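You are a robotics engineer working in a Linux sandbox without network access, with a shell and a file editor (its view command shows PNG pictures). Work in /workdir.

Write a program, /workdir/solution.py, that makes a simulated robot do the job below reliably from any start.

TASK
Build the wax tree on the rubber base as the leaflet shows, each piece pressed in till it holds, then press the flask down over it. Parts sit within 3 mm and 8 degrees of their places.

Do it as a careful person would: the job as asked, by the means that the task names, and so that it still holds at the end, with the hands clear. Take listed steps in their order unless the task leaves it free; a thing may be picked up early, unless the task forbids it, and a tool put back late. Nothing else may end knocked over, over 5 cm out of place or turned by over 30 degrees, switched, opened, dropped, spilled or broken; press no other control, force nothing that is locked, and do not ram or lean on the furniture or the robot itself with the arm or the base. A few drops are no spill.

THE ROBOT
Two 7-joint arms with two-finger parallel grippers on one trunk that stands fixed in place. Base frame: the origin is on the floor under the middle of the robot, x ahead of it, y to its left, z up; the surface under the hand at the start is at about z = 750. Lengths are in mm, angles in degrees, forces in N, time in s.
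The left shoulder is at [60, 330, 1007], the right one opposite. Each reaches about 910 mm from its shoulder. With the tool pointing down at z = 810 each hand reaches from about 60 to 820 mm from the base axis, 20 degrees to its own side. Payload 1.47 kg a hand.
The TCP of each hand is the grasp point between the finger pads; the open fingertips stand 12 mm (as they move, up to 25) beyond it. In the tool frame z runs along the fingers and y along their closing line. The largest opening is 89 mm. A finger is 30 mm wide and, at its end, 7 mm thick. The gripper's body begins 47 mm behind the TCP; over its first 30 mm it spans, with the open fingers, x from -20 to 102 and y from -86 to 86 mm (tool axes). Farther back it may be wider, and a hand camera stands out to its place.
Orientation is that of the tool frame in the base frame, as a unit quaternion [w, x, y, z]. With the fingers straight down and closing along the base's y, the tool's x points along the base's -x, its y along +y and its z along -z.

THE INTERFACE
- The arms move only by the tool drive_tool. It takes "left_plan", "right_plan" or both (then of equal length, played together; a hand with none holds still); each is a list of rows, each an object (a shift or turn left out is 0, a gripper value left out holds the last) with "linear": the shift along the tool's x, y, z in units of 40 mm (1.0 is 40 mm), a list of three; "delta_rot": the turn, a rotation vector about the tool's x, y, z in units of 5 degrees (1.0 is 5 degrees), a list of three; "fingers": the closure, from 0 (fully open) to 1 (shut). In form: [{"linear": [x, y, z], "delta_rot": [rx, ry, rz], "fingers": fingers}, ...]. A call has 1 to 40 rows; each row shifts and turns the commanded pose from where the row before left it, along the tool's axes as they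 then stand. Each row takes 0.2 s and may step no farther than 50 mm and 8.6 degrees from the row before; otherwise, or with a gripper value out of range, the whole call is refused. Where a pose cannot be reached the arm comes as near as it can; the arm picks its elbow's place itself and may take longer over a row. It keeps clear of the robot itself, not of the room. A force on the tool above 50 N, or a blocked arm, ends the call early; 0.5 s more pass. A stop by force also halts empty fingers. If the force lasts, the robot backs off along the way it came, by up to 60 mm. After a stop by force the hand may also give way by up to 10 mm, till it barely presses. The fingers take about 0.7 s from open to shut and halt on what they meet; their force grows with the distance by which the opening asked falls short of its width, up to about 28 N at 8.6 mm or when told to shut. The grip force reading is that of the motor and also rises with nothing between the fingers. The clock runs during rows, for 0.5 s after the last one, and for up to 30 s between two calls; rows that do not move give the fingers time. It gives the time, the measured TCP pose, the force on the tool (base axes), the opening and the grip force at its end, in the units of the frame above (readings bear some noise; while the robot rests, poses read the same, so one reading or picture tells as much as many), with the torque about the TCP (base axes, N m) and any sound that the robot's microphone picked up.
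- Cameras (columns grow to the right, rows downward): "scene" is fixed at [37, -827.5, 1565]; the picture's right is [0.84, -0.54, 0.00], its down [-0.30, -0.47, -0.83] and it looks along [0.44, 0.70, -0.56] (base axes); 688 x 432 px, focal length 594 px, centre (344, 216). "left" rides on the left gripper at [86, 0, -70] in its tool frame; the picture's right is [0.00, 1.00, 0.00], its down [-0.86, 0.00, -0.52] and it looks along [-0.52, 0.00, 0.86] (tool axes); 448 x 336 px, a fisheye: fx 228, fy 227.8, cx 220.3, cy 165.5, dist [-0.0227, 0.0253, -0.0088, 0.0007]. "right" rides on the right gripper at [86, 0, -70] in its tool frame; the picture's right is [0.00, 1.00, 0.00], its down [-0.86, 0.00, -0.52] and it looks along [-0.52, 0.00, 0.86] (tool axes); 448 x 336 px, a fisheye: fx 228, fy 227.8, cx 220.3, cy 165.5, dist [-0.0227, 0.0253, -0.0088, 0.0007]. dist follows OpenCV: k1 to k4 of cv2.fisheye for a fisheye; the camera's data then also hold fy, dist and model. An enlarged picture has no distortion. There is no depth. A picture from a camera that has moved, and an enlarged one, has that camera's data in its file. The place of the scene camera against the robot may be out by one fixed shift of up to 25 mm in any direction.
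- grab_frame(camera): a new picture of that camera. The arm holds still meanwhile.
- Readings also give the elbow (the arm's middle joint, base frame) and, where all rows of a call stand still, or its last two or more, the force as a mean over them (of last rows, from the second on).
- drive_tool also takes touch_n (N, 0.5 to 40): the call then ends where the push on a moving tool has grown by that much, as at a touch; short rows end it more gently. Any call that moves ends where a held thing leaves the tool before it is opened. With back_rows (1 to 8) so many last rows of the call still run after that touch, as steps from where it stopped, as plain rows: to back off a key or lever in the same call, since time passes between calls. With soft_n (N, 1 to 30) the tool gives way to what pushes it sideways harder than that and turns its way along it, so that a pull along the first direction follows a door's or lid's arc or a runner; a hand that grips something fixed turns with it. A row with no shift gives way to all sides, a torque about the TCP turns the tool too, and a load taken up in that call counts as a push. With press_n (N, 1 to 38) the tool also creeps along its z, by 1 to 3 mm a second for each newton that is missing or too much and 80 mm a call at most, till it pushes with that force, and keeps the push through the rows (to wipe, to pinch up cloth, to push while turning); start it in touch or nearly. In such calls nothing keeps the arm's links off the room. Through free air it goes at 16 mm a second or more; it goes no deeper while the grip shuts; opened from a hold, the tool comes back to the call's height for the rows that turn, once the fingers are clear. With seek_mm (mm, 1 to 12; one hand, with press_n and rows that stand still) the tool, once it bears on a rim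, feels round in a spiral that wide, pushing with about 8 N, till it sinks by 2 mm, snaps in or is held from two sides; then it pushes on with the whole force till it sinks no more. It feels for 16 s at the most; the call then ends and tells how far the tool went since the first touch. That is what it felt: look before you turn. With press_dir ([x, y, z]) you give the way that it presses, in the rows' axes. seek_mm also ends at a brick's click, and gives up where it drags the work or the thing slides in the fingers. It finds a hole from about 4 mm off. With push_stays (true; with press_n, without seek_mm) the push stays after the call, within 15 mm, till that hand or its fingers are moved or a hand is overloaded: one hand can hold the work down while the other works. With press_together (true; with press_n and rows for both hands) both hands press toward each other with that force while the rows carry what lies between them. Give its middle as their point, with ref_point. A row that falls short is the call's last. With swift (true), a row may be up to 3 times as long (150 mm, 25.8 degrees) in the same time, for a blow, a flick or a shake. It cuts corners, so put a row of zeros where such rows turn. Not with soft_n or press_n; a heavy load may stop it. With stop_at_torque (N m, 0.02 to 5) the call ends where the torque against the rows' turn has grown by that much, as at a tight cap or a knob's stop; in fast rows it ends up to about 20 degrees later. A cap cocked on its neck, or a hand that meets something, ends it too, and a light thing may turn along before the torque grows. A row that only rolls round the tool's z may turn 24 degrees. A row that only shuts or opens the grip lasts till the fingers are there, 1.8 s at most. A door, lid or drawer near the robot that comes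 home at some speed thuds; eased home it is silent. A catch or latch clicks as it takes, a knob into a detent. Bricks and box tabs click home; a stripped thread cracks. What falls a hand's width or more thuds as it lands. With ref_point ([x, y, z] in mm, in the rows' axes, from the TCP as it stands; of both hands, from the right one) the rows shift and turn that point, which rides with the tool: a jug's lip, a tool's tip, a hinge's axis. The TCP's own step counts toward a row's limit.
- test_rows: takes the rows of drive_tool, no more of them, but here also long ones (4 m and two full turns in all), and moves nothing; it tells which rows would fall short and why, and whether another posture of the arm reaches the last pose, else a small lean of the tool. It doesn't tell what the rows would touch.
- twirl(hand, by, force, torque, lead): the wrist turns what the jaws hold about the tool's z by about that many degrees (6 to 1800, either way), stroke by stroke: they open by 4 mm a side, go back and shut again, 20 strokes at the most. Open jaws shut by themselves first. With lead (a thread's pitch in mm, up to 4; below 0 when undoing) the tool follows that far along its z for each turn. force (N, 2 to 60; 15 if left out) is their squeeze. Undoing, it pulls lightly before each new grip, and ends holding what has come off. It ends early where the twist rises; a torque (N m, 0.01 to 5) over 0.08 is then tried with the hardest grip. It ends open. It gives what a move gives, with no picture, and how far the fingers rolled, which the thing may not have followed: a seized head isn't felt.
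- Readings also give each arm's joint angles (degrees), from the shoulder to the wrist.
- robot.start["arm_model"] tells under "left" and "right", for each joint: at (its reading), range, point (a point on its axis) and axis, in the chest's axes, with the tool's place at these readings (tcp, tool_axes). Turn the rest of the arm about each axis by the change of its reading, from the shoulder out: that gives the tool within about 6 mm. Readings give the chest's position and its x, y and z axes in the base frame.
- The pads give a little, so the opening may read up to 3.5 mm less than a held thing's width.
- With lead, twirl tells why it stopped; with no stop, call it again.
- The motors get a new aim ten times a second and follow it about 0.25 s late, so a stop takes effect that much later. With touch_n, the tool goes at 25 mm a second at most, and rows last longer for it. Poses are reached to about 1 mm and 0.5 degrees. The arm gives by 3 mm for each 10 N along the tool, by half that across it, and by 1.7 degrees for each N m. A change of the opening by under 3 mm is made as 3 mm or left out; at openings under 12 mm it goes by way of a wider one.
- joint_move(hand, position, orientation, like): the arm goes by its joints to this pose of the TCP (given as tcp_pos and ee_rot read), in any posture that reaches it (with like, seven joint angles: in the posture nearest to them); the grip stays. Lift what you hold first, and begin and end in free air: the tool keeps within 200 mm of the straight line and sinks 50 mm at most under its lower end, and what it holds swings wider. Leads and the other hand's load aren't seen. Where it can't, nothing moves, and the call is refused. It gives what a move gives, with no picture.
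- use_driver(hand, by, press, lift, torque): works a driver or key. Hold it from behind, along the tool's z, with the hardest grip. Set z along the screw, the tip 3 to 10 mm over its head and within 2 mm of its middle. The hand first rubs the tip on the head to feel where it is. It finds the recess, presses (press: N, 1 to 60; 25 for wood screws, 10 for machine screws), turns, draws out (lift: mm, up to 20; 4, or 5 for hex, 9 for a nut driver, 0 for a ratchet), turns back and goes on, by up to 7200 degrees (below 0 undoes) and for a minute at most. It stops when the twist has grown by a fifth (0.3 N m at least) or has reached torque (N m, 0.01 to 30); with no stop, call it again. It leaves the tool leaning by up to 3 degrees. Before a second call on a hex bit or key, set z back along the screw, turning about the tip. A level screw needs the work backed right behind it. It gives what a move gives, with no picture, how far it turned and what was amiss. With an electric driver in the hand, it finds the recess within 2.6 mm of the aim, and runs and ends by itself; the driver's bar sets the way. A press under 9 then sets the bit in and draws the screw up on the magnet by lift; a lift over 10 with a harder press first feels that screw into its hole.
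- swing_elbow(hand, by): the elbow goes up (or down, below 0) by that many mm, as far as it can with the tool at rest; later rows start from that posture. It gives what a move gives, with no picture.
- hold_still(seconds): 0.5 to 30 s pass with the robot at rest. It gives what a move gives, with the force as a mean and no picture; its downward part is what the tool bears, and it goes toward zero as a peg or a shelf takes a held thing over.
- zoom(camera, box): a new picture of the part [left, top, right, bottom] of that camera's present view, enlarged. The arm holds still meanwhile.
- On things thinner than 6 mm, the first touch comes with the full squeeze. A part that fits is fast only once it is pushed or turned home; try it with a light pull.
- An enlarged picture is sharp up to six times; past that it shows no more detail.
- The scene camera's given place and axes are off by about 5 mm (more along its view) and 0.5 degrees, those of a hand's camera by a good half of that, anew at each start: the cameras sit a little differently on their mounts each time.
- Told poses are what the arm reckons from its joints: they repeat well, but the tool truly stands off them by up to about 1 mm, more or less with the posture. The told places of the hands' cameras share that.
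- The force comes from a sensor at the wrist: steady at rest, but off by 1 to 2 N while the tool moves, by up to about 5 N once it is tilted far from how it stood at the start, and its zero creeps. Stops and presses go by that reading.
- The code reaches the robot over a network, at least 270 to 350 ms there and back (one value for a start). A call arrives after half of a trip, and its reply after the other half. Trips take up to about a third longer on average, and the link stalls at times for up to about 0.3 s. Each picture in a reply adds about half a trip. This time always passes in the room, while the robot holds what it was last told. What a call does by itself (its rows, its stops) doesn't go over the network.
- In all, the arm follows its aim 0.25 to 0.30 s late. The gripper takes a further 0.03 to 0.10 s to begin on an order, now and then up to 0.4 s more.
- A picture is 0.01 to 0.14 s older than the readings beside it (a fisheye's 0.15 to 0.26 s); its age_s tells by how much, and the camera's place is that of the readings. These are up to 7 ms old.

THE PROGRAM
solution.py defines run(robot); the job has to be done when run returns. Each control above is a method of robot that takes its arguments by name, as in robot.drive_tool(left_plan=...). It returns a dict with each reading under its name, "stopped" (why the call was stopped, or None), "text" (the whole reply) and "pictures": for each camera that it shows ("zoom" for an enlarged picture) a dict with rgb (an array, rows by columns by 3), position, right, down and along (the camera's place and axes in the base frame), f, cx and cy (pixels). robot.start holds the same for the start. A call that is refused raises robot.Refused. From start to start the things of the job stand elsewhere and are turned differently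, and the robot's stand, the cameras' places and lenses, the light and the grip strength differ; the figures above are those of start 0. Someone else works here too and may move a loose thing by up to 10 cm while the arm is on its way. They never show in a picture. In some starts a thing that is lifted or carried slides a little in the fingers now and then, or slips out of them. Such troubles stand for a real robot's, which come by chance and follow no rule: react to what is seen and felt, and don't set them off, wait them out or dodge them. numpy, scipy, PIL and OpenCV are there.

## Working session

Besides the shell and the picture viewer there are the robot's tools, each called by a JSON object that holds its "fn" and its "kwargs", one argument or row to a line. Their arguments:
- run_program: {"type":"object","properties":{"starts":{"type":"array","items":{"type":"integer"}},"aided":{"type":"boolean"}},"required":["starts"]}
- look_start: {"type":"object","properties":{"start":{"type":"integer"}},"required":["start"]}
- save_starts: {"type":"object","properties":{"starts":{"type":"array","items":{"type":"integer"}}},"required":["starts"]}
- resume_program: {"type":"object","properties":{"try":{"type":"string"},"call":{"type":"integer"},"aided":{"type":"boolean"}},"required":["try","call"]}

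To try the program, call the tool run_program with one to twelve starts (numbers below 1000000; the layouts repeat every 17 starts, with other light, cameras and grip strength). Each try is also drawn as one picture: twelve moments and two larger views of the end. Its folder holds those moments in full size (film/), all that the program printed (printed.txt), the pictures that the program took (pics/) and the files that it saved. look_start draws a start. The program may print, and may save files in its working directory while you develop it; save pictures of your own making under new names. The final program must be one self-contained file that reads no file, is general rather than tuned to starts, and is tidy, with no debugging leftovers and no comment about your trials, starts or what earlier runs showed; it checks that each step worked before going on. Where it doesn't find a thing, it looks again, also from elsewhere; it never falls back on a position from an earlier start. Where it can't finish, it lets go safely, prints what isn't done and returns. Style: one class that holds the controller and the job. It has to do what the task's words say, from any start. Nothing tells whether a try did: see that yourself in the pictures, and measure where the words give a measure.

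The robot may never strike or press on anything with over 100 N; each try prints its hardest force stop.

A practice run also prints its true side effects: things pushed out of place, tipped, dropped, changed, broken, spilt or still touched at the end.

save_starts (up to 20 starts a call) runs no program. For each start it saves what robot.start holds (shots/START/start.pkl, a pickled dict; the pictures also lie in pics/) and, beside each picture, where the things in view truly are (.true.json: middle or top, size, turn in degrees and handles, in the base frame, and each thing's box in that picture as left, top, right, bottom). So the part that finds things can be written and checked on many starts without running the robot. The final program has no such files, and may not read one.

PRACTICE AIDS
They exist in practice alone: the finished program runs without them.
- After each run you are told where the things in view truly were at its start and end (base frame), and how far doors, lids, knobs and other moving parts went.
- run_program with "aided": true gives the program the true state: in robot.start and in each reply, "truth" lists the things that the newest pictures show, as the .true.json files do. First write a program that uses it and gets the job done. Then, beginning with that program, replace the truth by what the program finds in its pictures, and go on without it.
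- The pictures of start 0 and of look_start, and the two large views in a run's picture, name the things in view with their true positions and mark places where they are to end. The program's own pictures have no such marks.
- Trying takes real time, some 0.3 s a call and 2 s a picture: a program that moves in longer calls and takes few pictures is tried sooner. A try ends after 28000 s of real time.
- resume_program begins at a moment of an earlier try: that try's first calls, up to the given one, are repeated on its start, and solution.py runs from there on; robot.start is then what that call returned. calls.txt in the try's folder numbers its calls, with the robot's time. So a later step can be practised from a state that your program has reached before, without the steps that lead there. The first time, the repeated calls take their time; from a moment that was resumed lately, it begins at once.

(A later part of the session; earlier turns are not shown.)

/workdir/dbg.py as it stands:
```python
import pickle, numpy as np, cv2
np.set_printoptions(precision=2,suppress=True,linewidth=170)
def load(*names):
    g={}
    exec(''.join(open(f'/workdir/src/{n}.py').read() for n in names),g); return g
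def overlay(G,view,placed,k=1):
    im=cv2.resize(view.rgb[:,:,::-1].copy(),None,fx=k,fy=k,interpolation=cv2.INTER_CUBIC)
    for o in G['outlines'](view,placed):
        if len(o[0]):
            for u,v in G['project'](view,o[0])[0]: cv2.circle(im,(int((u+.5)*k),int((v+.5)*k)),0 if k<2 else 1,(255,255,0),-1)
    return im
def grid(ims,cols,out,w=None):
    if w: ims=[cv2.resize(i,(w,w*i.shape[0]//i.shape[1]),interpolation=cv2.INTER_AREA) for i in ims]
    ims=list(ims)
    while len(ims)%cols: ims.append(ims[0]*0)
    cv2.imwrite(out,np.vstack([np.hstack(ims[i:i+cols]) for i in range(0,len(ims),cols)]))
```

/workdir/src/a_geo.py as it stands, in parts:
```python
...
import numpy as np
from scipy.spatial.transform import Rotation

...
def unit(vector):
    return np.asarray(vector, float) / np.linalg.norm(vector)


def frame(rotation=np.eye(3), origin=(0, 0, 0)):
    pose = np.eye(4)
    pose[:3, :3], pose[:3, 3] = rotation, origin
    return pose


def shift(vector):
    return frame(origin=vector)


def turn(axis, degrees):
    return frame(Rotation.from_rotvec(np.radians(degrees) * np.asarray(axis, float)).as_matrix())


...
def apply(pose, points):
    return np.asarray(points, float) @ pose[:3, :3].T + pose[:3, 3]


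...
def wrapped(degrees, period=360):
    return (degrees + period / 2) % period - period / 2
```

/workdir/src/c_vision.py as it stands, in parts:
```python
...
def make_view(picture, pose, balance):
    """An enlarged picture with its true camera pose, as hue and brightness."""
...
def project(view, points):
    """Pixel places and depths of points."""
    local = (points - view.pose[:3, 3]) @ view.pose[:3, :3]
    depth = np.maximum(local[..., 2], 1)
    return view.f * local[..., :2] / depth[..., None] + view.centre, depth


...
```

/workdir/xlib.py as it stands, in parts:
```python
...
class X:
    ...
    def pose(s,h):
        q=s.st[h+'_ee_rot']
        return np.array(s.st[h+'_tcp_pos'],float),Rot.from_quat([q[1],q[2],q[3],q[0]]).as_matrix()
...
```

View /workdir/v/a.png

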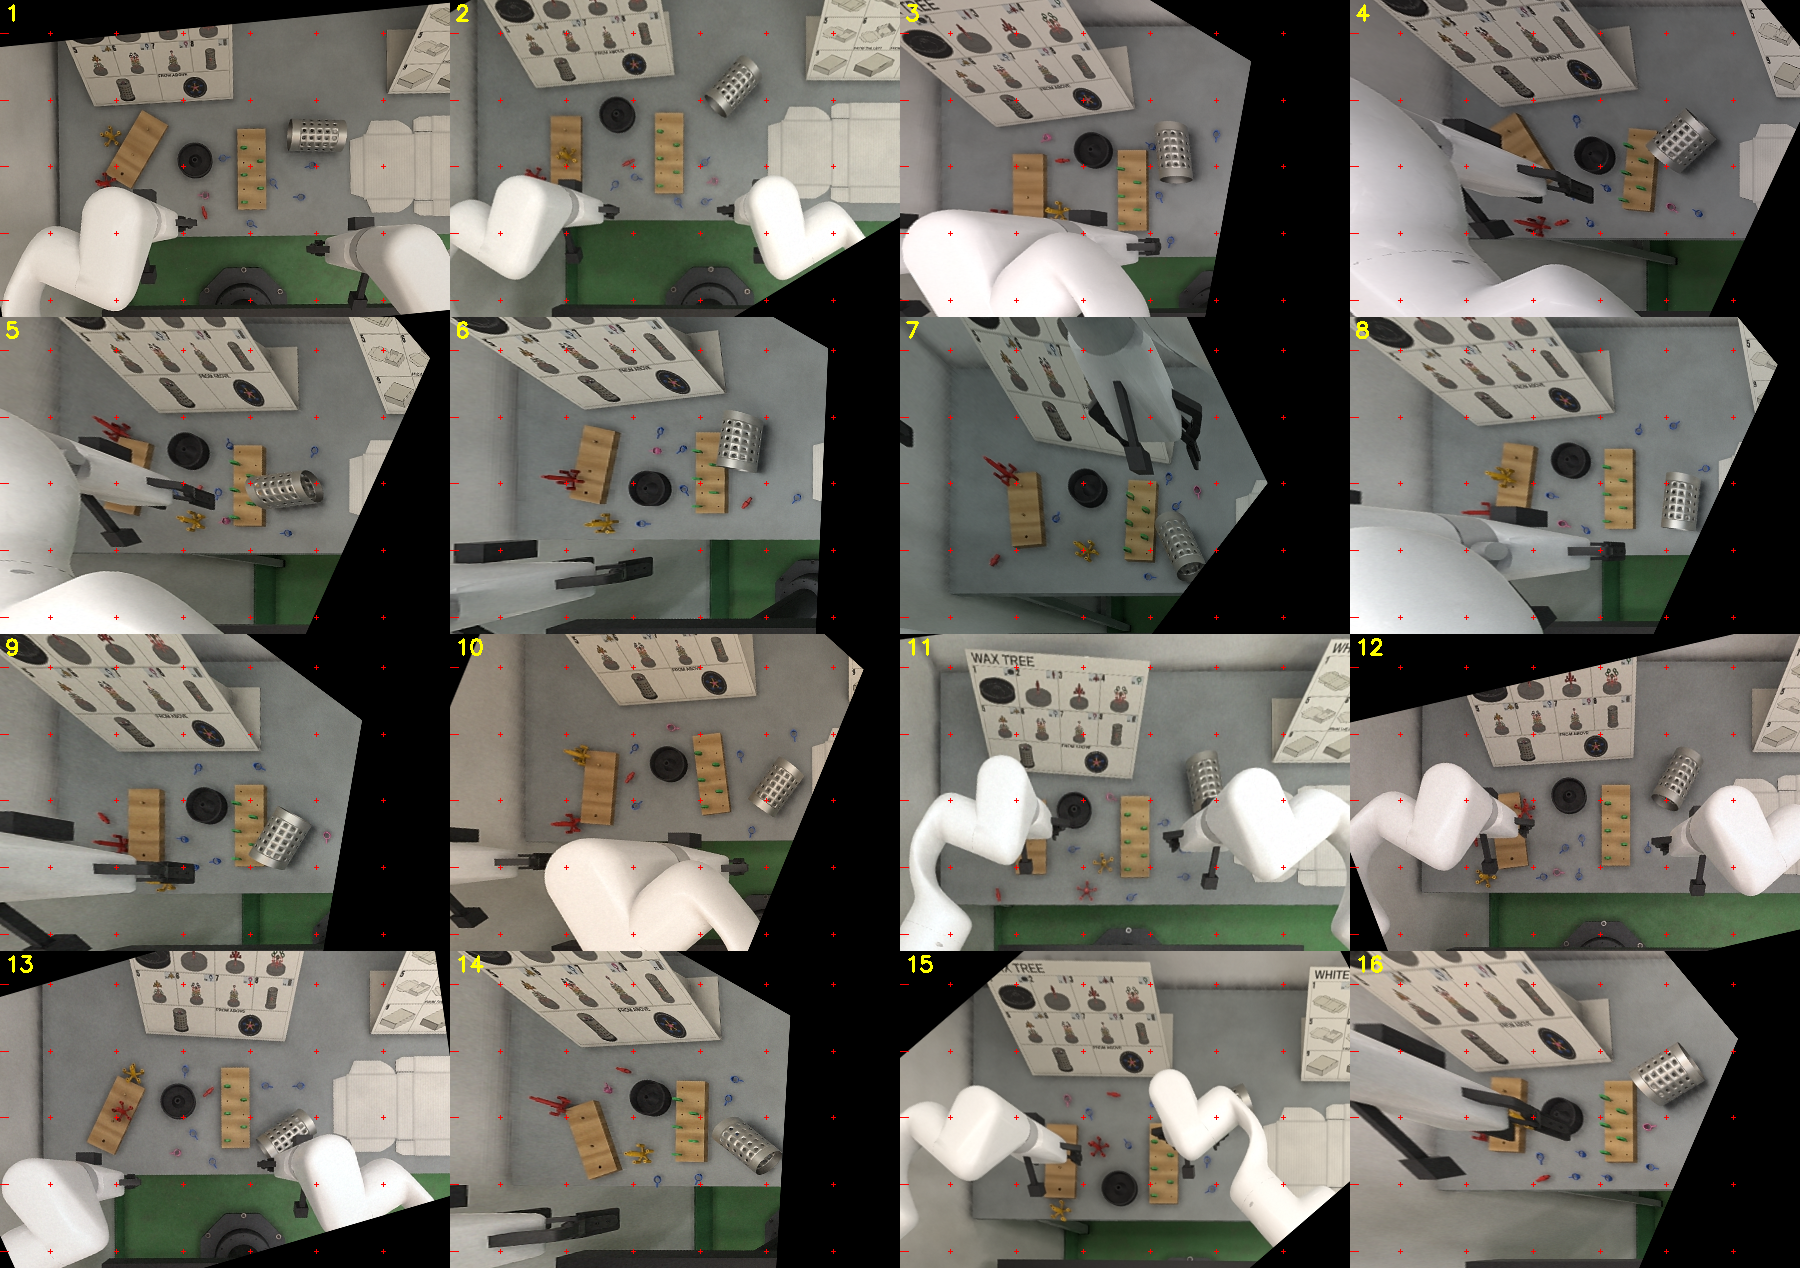

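```bash
cd /workdir
cat > src/b_shapes.py <<'E'
# ---------------------------------------------------------------- shapes (z up the axis; rings lie in y-z)

TABLE = 750.0
BOARD_HEIGHT = 14.0
RING_CENTRE = 23.7
RING_RADIUS = 10.2
CUP_CIRCLE = 27.0
CUP_HEIGHT = 14.5
FLASK_RADIUS = 44.5
FLASK_LENGTH = 150.0


def lathed(profile, sides=20):
    """The corners of a solid of revolution with this (radius, height) profile."""
    angles = np.linspace(0, 2 * np.pi, sides, endpoint=False)
    return np.array([(r * np.cos(a), r * np.sin(a), z) for r, z in profile for a in angles])


def thinned(points, spacing):
    return points[np.unique(np.round(points / spacing), axis=0, return_index=True)[1]]


def lathed_skin(profile, spacing):
    """Points all over a surface of revolution."""
    rings = [spot for start, end in zip(profile, profile[1:])
             for spot in np.linspace(start, end, int(np.hypot(*np.subtract(end, start)) / spacing) + 2)]
    return np.vstack([lathed([spot], int(2 * np.pi * spot[0] / spacing) + 1) for spot in rings])


def solid(colour, pieces, skin=None):
    """A shape made of convex pieces; its skin is the points that a gripper has to keep clear of."""
    ends = np.cumsum([len(piece) for piece in pieces])
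    if skin is None:
        edges = np.vstack([piece[ConvexHull(piece).simplices[:, pair]] for piece in pieces for pair in ([0, 1], [1, 2], [2, 0])])
        skin = thinned(np.linspace(edges[:, 0], edges[:, 1], 20).reshape(-1, 3), 1.8)
    return Record(colour=colour, points=np.vstack(pieces), skin=skin,
                  pieces=[np.arange(end - len(piece), end) for end, piece in zip(ends, pieces)])


def sunk(shape, depth):
    """What shows of a shape whose lower end is in a hole."""
    return Record(**{**vars(shape), 'points': np.maximum(shape.points, [-np.inf, -np.inf, depth])})


def tier_shape(colour, shoulder, top):
    pieces = [lathed([(7.28, 0), (7.28, 12)]), lathed([(6.42, 12), (6.42, shoulder - 0.5), (5.9, shoulder)]), lathed(top)]
    cup = lathed([(4.67, 0), (4.67, CUP_HEIGHT)]) + CUP_CIRCLE * X
    arm = lathed([(2.63, 5), (2.63, CUP_CIRCLE - 2)], 10)[:, ::-1] + 2.9 * Z
    return solid(colour, pieces + [apply(turn(Z, 72 * k), piece) for k in range(5) for piece in (cup, arm)])


def ring_shape(colour, bore, sections, extras=()):
    """A ring on its peg; a section is its angle from the peg, half width, outer radius and bevel."""
    def section(angle):
        half, outer, bevel = (np.interp(abs(angle), *np.array(sections).T[[0, column]]) for column in (1, 2, 3))
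        way = np.array([0, np.sin(np.radians(angle)), -np.cos(np.radians(angle))])
        return [side * x * X + r * way + RING_CENTRE * Z
                for side in (1, -1) for x, r in ((half, bore), (half, outer - bevel), (0.4 * half, outer))]
    angles = np.linspace(-180, 180, 17 if len(sections) > 6 else 25)
    pieces = [np.array(section(start) + section(end)) for start, end in zip(angles, angles[1:])]
    return solid(colour, pieces + [lathed([(1.05, 0), (1.75, 0.8), (1.75, RING_CENTRE - 9.5)], 12), *extras])


def box_corners(low, high):
    return np.array([(x, y, z) for x in (low[0], high[0]) for y in (low[1], high[1]) for z in (low[2], high[2])], float)


SHAPES = {
    'base': solid('black', [lathed([(51.9, 0), (51.9, 21.2)], 48), lathed([(19, 6), (8, 24)])],
                  lathed_skin([(52, 0), (52, 21.2), (45, 21.2), (45, 6), (19, 6), (8, 24), (4, 24)], 3)),
    'stem': solid('red', [lathed([(2.75, 0), (3.9, 1), (3.9, 16.5)]),
                          lathed([(5.65, 16.5), (6.25, 17.1), (6.25, 29.4), (5.65, 30)]),
                          lathed([(3.9, 30), (3.9, 39), (2.75, 40)])]),
    'red tier': tier_shape('red', 46.4, [(3.93, 46.4), (3.93, 55.2), (3.1, 56)]),
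    'yellow tier': tier_shape('yellow', 38, [(4.7, 38), (4.7, 46.2)]),
    'band': ring_shape('green', 8.75, [(22.5 * k, 2.7, 10.8 if k % 2 else 10.0, 0.25) for k in range(9)]),
    'signet': ring_shape('blue', 8.55, [(0, 1.3, 10.2, 0.45), (90, 1.4, 10.2, 0.5), (120, 1.65, 10.3, 0.5),
                                        (150, 3.2, 11.45, 0.3), (180, 4.95, 10.85, 0.3)],
                         [box_corners((-1.8, -1.8, 34), (1.8, 1.8, 36.8))]),
    'dome': ring_shape('pink', 8.36, [(0, 1.6, 10.2, 0.3), (45, 1.7, 10.2, 0.3), (90, 2.2, 10.35, 0.5),
                                      (120, 3.3, 10.75, 0.5), (150, 5.4, 11.35, 1.1), (180, 6.0, 11.7, 1.1)]),
    'flask': solid('grey', [lathed([(FLASK_RADIUS, 0), (FLASK_RADIUS, FLASK_LENGTH)], 48)],
                   lathed_skin([(FLASK_RADIUS, 0), (FLASK_RADIUS, FLASK_LENGTH)], 5)),
}


E
sed -i 's/^from scipy.spatial.transform import Rotation/from scipy.spatial import ConvexHull\nfrom scipy.spatial.transform import Rotation/' src/a_geo.py
cat > src/d_arm.py <<'E'
# ---------------------------------------------------------------- gripper and arm

FULL_OPENING = 88.8
FINGER_HALF_WIDTH = 16.0
FINGER_CORNER = 4.0
CAMERA = frame(np.c_[Y, unit([-0.8558, 0, -0.5174]), unit([-0.5174, 0, 0.8558])], (86.2, 0, -70))


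def fingertip(opening):
    """How far the fingertips stand beyond the TCP; they swing on 55 mm links."""
    return np.sqrt(55 ** 2 - (opening / 2 - 8.93) ** 2) - 30.04


def finger_shape(opening):
    """The two fingers' ends as a hand camera sees them."""
    tip, pieces = fingertip(opening), []
    for half, corner, short, inner, outer in ((14.9, 3.9, 1.63, 0, 0.7), (17, 3.9, 2.16, 0.7, 6), (9.2, 9.2, 8.07, 6, 12.9)):
        rim = [(half - corner + corner * np.cos(a), tip - short - corner + corner * np.sin(a))
               for a in np.linspace(0, np.pi / 2, 5)] + [(half, tip - 45)]
        slab = np.array([(side * x, opening / 2 + y, z) for side in (1, -1) for x, z in rim for y in (inner, outer)])
        pieces += [slab, slab * [1, -1, 1]]
    return solid('black', pieces, skin=np.zeros((0, 3)))


def gripper_boxes(opening):
    """Boxes (low, high) round the +y half of the hand, the finger first; the bulky ones have room to spare."""
    tip, gap = fingertip(opening), opening / 2
    return np.array([
        [(-13, gap, tip - 48), (13, gap + 6.5, tip)],
        [(-16, gap, tip - 48), (16, gap + 6.5, tip - 2)],
        [(-6, gap, tip - 48), (6, gap + 13, tip - 6.5)],
        [(-9.5, gap, tip - 48), (9.5, gap + 13, tip - 10)],
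        [(-20, gap, -55), (20, gap + 24, tip - 34)],
        [(-14, 0, -85), (14, gap + 52, -18)],
        [(-28, 0, -100), (30, 56, -42)],
        [(-66, 0, -135), (0, 26, -66)],
        [(-46, 0, -160), (46, 54, -80)],
        [(62, 0, -112), (116, 26, -52)],
        [(0, 0, -160), (95, 14, -90)],
        [(-58, 0, -305), (58, 58, -145)]], float)


def clearance(tools, opening, points, most=15.0):
    """For each tool pose the least distance from the hand to the points; below zero where they meet."""
    boxes = gripper_boxes(opening)
    middles, halves = np.float32(boxes.mean(axis=1)), np.float32(boxes[:, 1] - boxes[:, 0]) / 2
    points = np.float32(points)
    least = np.full(len(tools), most)
    for index, tool in enumerate(np.float32(tools)):
        local = (points - tool[:3, 3]) @ tool[:3, :3]
        local[:, 1] = np.abs(local[:, 1])
        near = (local[:, 2] < 25 + most) & (local[:, 1] < opening / 2 + 60 + most) & (np.abs(local[:, 0] - 25) < 91 + most)
        if near.any():
            beyond = np.abs(local[near, None] - middles) - halves
            distance = np.linalg.norm(np.maximum(beyond, 0), axis=2) + np.minimum(beyond.max(axis=2), 0)
            least[index] = min(most, distance.min())
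    return least


def hand_corners(tools, opening, first=0):
    """The corners of the hand's boxes, from the given box on, for each tool pose."""
    corners = np.vstack([box_corners((low[0], -high[1], low[2]), high) for low, high in gripper_boxes(opening)[first:]])
    return corners @ tools[:, :3, :3].transpose(0, 2, 1) + tools[:, None, :3, 3]


def finger_bottom(tool, opening):
    """The height of the lowest point of the fingers, whose corners are rounded."""
    up = tool[2, :3]
    return (tool[2, 3] - (FINGER_HALF_WIDTH - FINGER_CORNER) * abs(up[0]) - (opening / 2 + 6) * abs(up[1])
            + (fingertip(opening) - FINGER_CORNER) * up[2] - FINGER_CORNER * np.hypot(up[0], up[2]))


def grip_pose(spot, closing, pointing, opening, depth, across=0.0):
    """The tool pose that has the spot between the pads: so deep behind the tips, so far off their middle."""
    pointing = unit(pointing - closing * (pointing @ closing))
    side = np.cross(closing, pointing)
    return frame(np.c_[side, closing, pointing], spot - across * side - (fingertip(opening) - depth) * pointing)


def read_arm(start, side):
    model = start['arm_model'][side]
    chest = frame(np.array(start['chest axes']).T, start['chest position'])
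    axes = np.array(model['axis']) @ chest[:3, :3].T
    limits = np.array(model['range'])
    limits[1], limits[3] = (-100, 100), (28, 172)
    return Record(zero=np.array(model['at']), limits=limits, points=apply(chest, model['point']),
                  axes=axes / np.linalg.norm(axes, axis=1)[:, None],
                  tool=chest @ frame(Rotation.from_matrix(np.array(model['tool_axes']).T).as_matrix(), model['tcp']))


def arm_chain(arm, joints):
    """For rows of joint angles: a point on each joint's axis, the axes, and the tool's pose."""
    count = len(joints)
    rotation, origin = np.tile(np.eye(3), (count, 1, 1)), np.zeros((count, 3))
    points, axes = np.zeros((2, count, 7, 3))
    for k, angle in enumerate(np.radians(joints - arm.zero).T):
        points[:, k], axes[:, k] = rotation @ arm.points[k] + origin, rotation @ arm.axes[k]
        cross = np.cross(np.eye(3), arm.axes[k])
        rotation = rotation @ (np.eye(3) + np.sin(angle)[:, None, None] * cross
                               + (1 - np.cos(angle))[:, None, None] * (cross @ cross))
        origin = points[:, k] - rotation @ arm.points[k]
    tools = np.tile(np.eye(4), (count, 1, 1))
    tools[:, :3, :3], tools[:, :3, 3] = rotation @ arm.tool[:3, :3], rotation @ arm.tool[:3, 3] + origin
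    return points, axes, tools


def solve_arm(arm, tools, seeds, rounds=30):
    """Joint angles near the seeds for each tool pose, and whether they reach it.  The last joint may overrun."""
    joints = np.array(seeds, float)
    freedom = np.array([1, 1, 0.3, 1, 1, 1])
    for _ in range(rounds):
        points, axes, now = arm_chain(arm, joints)
        miss = np.c_[tools[:, :3, 3] - now[:, :3, 3], 250 * (tools[:, :3, 2] - now[:, :3, 2])]
        slope = np.concatenate([np.cross(axes, now[:, None, :3, 3] - points),
                                250 * np.cross(axes, now[:, None, :3, 2])], axis=2)[:, :6] * freedom[:, None]
        step = np.linalg.solve(slope @ slope.transpose(0, 2, 1) + 100 * np.eye(6), slope @ miss[..., None])[..., 0]
        step = np.degrees(step) * freedom
        joints[:, :6] += step * np.minimum(1, 20 / (np.abs(step).max(axis=1, keepdims=True) + 1e-9))
        joints[:, :6] = np.clip(joints[:, :6], *arm.limits[:6].T)
    _, axes, now = arm_chain(arm, joints)
    have, want = now[:, :3, 0], tools[:, :3, 0]
    joints[:, 6] += np.degrees(np.arctan2(np.sum(np.cross(have, want) * axes[:, 6], axis=1), np.sum(have * want, axis=1)))
    return joints, np.linalg.norm(miss, axis=1) < 2


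def ease(arm, joints, wall):
    """How comfortable postures are: about the degrees left to the nearest limit, less for a low or far-out elbow."""
    points = arm_chain(arm, joints)[0]
    margin = np.minimum(joints - arm.limits[:, 0], arm.limits[:, 1] - joints).min(axis=1)
    elbow, wrist = points[:, 3], points[:, 5]
    room = np.min([elbow[:, 2] - 1050, wrist[:, 2] - TABLE - 95, wall - 75 - np.maximum(elbow[:, 1], wrist[:, 1]),
                   np.linalg.norm((wrist - points[:, 0])[:, :2], axis=1) - 150], axis=0)
    return np.minimum(np.minimum(margin, room / 2), 25) - 0.02 * (np.abs(joints[:, 2]) + np.abs(joints[:, 4]))


def postures(arm, tools, wall):
    """The most comfortable elbow-up posture for each tool pose, and its ease (far below zero if out of reach)."""
    toward = tools[:, :3, 3] - 200 * tools[:, :3, 2] - arm.points[0]
    bearing = np.sign(arm.axes[0, 2]) * np.degrees(np.arctan2(toward[:, 1], toward[:, 0]))
    starts = np.array([(-0.6 * swivel, 10, swivel, 110, roll, 40, 0) for swivel in (-45, 0, 45) for roll in (-70, 0, 70)])
    seeds = starts + bearing[:, None, None] * np.eye(7)[0]
    joints, reached = solve_arm(arm, np.repeat(tools, len(starts), axis=0), seeds.reshape(-1, 7))
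    joints[:, 6] = wrapped(joints[:, 6])
    comfort = np.where(reached, ease(arm, joints, wall), -1000).reshape(len(tools), -1)
    return joints.reshape(len(tools), -1, 7)[np.arange(len(tools)), comfort.argmax(axis=1)], comfort.max(axis=1)


E
cat > /tmp/t.py <<'E'
import sys; sys.path.insert(0,'/workdir')
from dbg import *; import time
t=time.time(); G=load('a_geo','b_shapes','c_vision','d_arm'); globals().update({k:v for k,v in G.items() if k[0]!='_'}); print(time.time()-t,{k:len(s.skin) for k,s in SHAPES.items()})
st=pickle.load(open('shots/3/start.pkl','rb')); arm=read_arm(st,'left')
print(arm_chain(arm,np.array([[45.9, 30.2, -32.0, 116.4, 24.6, 40.1, -122.2],[-2.6, -4.4, 6.4, 124.8, 0.3, 59.5, 3.5]]))[2][:,:3,3])
for b in ((377,83),(449,167),(600,130),(749,256),(717,85),(628,33)):
  for a,z in ((90,863),(70,863),(0,835)):
    tools=np.array([grip_pose(np.array([*b,z]),turn(Z,u)[:3,:3]@(-Y),turn(Z,u)[:3,:3]@[np.sin(np.radians(a)),0,-np.cos(np.radians(a))],20,3) for u in range(-80,41,20)])
    t=time.time(); q,e=postures(arm,tools,520); print(b,a,e.round(0),q[e.argmax()].round(0),tools[3,:3,0].round(1))
print(time.time()-t)
L=pickle.load(open('runs/005_start3/log.pkl','rb')); ims=[]
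for i,yaw,w in ((0,0,88.8),(2,0,22.8),(3,90,22.8),(5,90,22.8),(6,90,88.3)):
    p=L[i]['pic']; v=make_view(p,frame(np.c_[p['right'],p['down'],p['along']],p['position']),np.ones(3)); im=p['rgb'][:,:,::-1].copy()
    T=shift([499.5,59,949.5])@turn(Z,yaw)@frame(np.diag([-1.,1,-1]))
    for k,(lo,hi) in enumerate(gripper_boxes(w)):
        c=box_corners((lo[0],-hi[1],lo[2]),hi); px=project(v,apply(T,c))[0]
        cv2.polylines(im,[cv2.convexHull(np.int32(px))],True,(0,255*(k%2),255),1)
    ims.append(im)
grid(ims,5,'v/a.png',w=380)
E
python3 /tmp/t.py
```

```text
0.45357537269592285 {'base': 3028, 'stem': 448, 'red tier': 2291, 'yellow tier': 2230, 'band': 376, 'signet': 339, 'dome': 418, 'flask': 1792}
[[559.74 194.16 773.8 ]
 [499.92 300.48 949.96]]
(377, 83) 90 [    4.    -2. -1000.    -2.     4.    11.    23.] [117.  44. -43. 126. -49.  79. 148.] [ 0. -0.  1.]
(377, 83) 70 [   17.     0. -1000.    -2.    16.    21.    23.] [103.  21. -32. 132. -54.  76. 147.] [ 0.3 -0.1  0.9]
(377, 83) 0 [25. 25. 25. 25. 25. 25. 25.] [ 38.  -3.  -0. 140.   0.  43. -42.] [ 0.9 -0.3  0. ]
(449, 167) 90 [    7.     7.    -0. -1000.     0.     6.    15.] [104.  37. -43. 136. -65.  72. 157.] [ 0. -0.  1.]
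(449, 167) 70 [22. 18.  2. -0.  4. 18. 23.] [ 99.  16. -44. 141. -69.  66. 148.] [ 0.3 -0.1  0.9]
(449, 167) 0 [25. 25. 25. 25. 25. 25. 25.] [ 23.   0.  -0. 136.   0.  43. -57.] [ 0.9 -0.3  0. ]
(600, 130) 90 [22. 20. 15.  1. 15. 20. 23.] [ 84.  52. -43. 111. -70.  64. 148.] [ 0. -0.  1.]
(600, 130) 70 [23. 23. 20. 23. 21. 23. 23.] [ 44.  29.  -0. 114. -83.  70. 141.] [ 0.3 -0.1  0.9]
(600, 130) 0 [25. 25. 25. 25. 25. 25. 25.] [ 20.  27.  -0. 100.   0.  53. -60.] [ 0.9 -0.3  0. ]
(749, 256) 90 [-34. -12.  21.   4.  10.  19.  23.] [  26.   47.   -1.   99. -110.   76.  149.] [ 0. -0.  1.]
(749, 256) 70 [-19.   5.  23.  21.  21.  23.  23.] [ -5.  59.  39.  99.  46. -70. -45.] [ 0.3 -0.1  0.9]
(749, 256) 0 [25. 25. 25. 25. 25. 25. 25.] [  6.  54.   0.  54.  -0.  72. -74.] [ 0.9 -0.3  0. ]
(717, 85) 90 [23. 22. 11.  1. 12. 22. 23.] [ 43.  58.  -1.  80. -95.  84. 138.] [ 0. -0.  1.]
(717, 85) 70 [23. 23. 21. 19. 24. 23. 23.] [ 77.  65. -58. 117.  16. -31.  48.] [ 0.3 -0.1  0.9]
(717, 85) 0 [21. 21. 21. 21. 21. 21. 21.] [ 20.  57.   0.  49.  -0.  74. -60.] [ 0.9 -0.3  0. ]
(628, 33) 90 [23. 21.  5.  9. 21. 22. 23.] [ 53.  54.  -1.  87. -87.  91. 141.] [ 0. -0.  1.]
(628, 33) 70 [23. 23. 24. 23. 22. 23. 23.] [-23.  52.  49. 132. -11. -49. -37.] [ 0.3 -0.1  0.9]
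(628, 33) 0 [25. 25. 25. 25. 25. 25. 25.] [ 28.  40.   0.  79.  -0.  61. -52.] [ 0.9 -0.3  0. ]
0.01468658447265625
```

View /workdir/v/a.png

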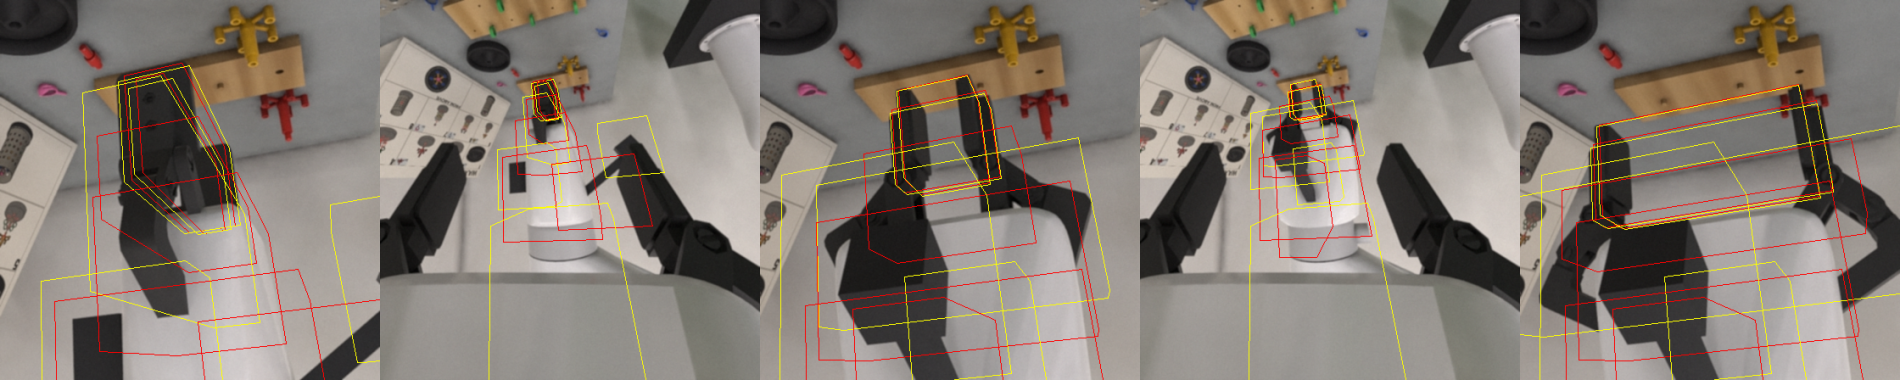

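```bash
cd /workdir; cat mk.sh; cat src/a_geo.py src/b_shapes.py
```

```text
#!/bin/bash
cat "$@" > /workdir/solution.py
"""Builds the wax tree of the leaflet on its rubber base and presses the flask down over it."""
from types import SimpleNamespace as Record

import cv2
import numpy as np
from scipy.spatial import ConvexHull
from scipy.spatial.transform import Rotation

X, Y, Z = np.eye(3)


# ---------------------------------------------------------------- poses (4 x 4 matrices, mm)

def unit(vector):
    return np.asarray(vector, float) / np.linalg.norm(vector)


def frame(rotation=np.eye(3), origin=(0, 0, 0)):
    pose = np.eye(4)
    pose[:3, :3], pose[:3, 3] = rotation, origin
    return pose


def shift(vector):
    return frame(origin=vector)


def turn(axis, degrees):
    return frame(Rotation.from_rotvec(np.radians(degrees) * np.asarray(axis, float)).as_matrix())


def inverse(pose):
    return frame(pose[:3, :3].T, -pose[:3, :3].T @ pose[:3, 3])


def apply(pose, points):
    return np.asarray(points, float) @ pose[:3, :3].T + pose[:3, 3]


def difference(start, end):
    """The shift (mm) and rotation vector (degrees), in base axes, from one pose to another."""
    spin = Rotation.from_matrix(end[:3, :3] @ start[:3, :3].T).as_rotvec(degrees=True)
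    return np.r_[end[:3, 3] - start[:3, 3], spin]


def nudged(pose, change):
    """The pose after a shift and a turn about its own origin, both in base axes."""
    spin = Rotation.from_rotvec(change[3:], degrees=True).as_matrix()
    return frame(spin @ pose[:3, :3], pose[:3, 3] + change[:3])


def heading(vector):
    return np.degrees(np.arctan2(vector[1], vector[0]))


def angle_between(first, second):
    return np.degrees(np.arccos(np.clip(unit(first) @ unit(second), -1, 1)))


def wrapped(degrees, period=360):
    return (degrees + period / 2) % period - period / 2


# ---------------------------------------------------------------- shapes (z up the axis; rings lie in y-z)

TABLE = 750.0
BOARD_HEIGHT = 14.0
RING_CENTRE = 23.7
RING_RADIUS = 10.2
CUP_CIRCLE = 27.0
CUP_HEIGHT = 14.5
FLASK_RADIUS = 44.5
FLASK_LENGTH = 150.0


def lathed(profile, sides=20):
    """The corners of a solid of revolution with this (radius, height) profile."""
    angles = np.linspace(0, 2 * np.pi, sides, endpoint=False)
    return np.array([(r * np.cos(a), r * np.sin(a), z) for r, z in profile for a in angles])


def thinned(points, spacing):
    return points[np.unique(np.round(points / spacing), axis=0, return_index=True)[1]]


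def lathed_skin(profile, spacing):
    """Points all over a surface of revolution."""
    rings = [spot for start, end in zip(profile, profile[1:])
             for spot in np.linspace(start, end, int(np.hypot(*np.subtract(end, start)) / spacing) + 2)]
    return np.vstack([lathed([spot], int(2 * np.pi * spot[0] / spacing) + 1) for spot in rings])


def solid(colour, pieces, skin=None):
    """A shape made of convex pieces; its skin is the points that a gripper has to keep clear of."""
    ends = np.cumsum([len(piece) for piece in pieces])
    if skin is None:
        edges = np.vstack([piece[ConvexHull(piece).simplices[:, pair]] for piece in pieces for pair in ([0, 1], [1, 2], [2, 0])])
        skin = thinned(np.linspace(edges[:, 0], edges[:, 1], 20).reshape(-1, 3), 1.8)
    return Record(colour=colour, points=np.vstack(pieces), skin=skin,
                  pieces=[np.arange(end - len(piece), end) for end, piece in zip(ends, pieces)])


def sunk(shape, depth):
    """What shows of a shape whose lower end is in a hole."""
    return Record(**{**vars(shape), 'points': np.maximum(shape.points, [-np.inf, -np.inf, depth])})


def tier_shape(colour, shoulder, top):
    pieces = [lathed([(7.28, 0), (7.28, 12)]), lathed([(6.42, 12), (6.42, shoulder - 0.5), (5.9, shoulder)]), lathed(top)]
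    cup = lathed([(4.67, 0), (4.67, CUP_HEIGHT)]) + CUP_CIRCLE * X
    arm = lathed([(2.63, 5), (2.63, CUP_CIRCLE - 2)], 10)[:, ::-1] + 2.9 * Z
    return solid(colour, pieces + [apply(turn(Z, 72 * k), piece) for k in range(5) for piece in (cup, arm)])


def ring_shape(colour, bore, sections, extras=()):
    """A ring on its peg; a section is its angle from the peg, half width, outer radius and bevel."""
    def section(angle):
        half, outer, bevel = (np.interp(abs(angle), *np.array(sections).T[[0, column]]) for column in (1, 2, 3))
        way = np.array([0, np.sin(np.radians(angle)), -np.cos(np.radians(angle))])
        return [side * x * X + r * way + RING_CENTRE * Z
                for side in (1, -1) for x, r in ((half, bore), (half, outer - bevel), (0.4 * half, outer))]
    angles = np.linspace(-180, 180, 17 if len(sections) > 6 else 25)
    pieces = [np.array(section(start) + section(end)) for start, end in zip(angles, angles[1:])]
    return solid(colour, pieces + [lathed([(1.05, 0), (1.75, 0.8), (1.75, RING_CENTRE - 9.5)], 12), *extras])


def box_corners(low, high):
    return np.array([(x, y, z) for x in (low[0], high[0]) for y in (low[1], high[1]) for z in (low[2], high[2])], float)


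SHAPES = {
    'base': solid('black', [lathed([(51.9, 0), (51.9, 21.2)], 48), lathed([(19, 6), (8, 24)])],
                  lathed_skin([(52, 0), (52, 21.2), (45, 21.2), (45, 6), (19, 6), (8, 24), (4, 24)], 3)),
    'stem': solid('red', [lathed([(2.75, 0), (3.9, 1), (3.9, 16.5)]),
                          lathed([(5.65, 16.5), (6.25, 17.1), (6.25, 29.4), (5.65, 30)]),
                          lathed([(3.9, 30), (3.9, 39), (2.75, 40)])]),
    'red tier': tier_shape('red', 46.4, [(3.93, 46.4), (3.93, 55.2), (3.1, 56)]),
    'yellow tier': tier_shape('yellow', 38, [(4.7, 38), (4.7, 46.2)]),
    'band': ring_shape('green', 8.75, [(22.5 * k, 2.7, 10.8 if k % 2 else 10.0, 0.25) for k in range(9)]),
    'signet': ring_shape('blue', 8.55, [(0, 1.3, 10.2, 0.45), (90, 1.4, 10.2, 0.5), (120, 1.65, 10.3, 0.5),
                                        (150, 3.2, 11.45, 0.3), (180, 4.95, 10.85, 0.3)],
                         [box_corners((-1.8, -1.8, 34), (1.8, 1.8, 36.8))]),
    'dome': ring_shape('pink', 8.36, [(0, 1.6, 10.2, 0.3), (45, 1.7, 10.2, 0.3), (90, 2.2, 10.35, 0.5),
                                      (120, 3.3, 10.75, 0.5), (150, 5.4, 11.35, 1.1), (180, 6.0, 11.7, 1.1)]),
    'flask': solid('grey', [lathed([(FLASK_RADIUS, 0), (FLASK_RADIUS, FLASK_LENGTH)], 48)],
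                   lathed_skin([(FLASK_RADIUS, 0), (FLASK_RADIUS, FLASK_LENGTH)], 5)),
}
```

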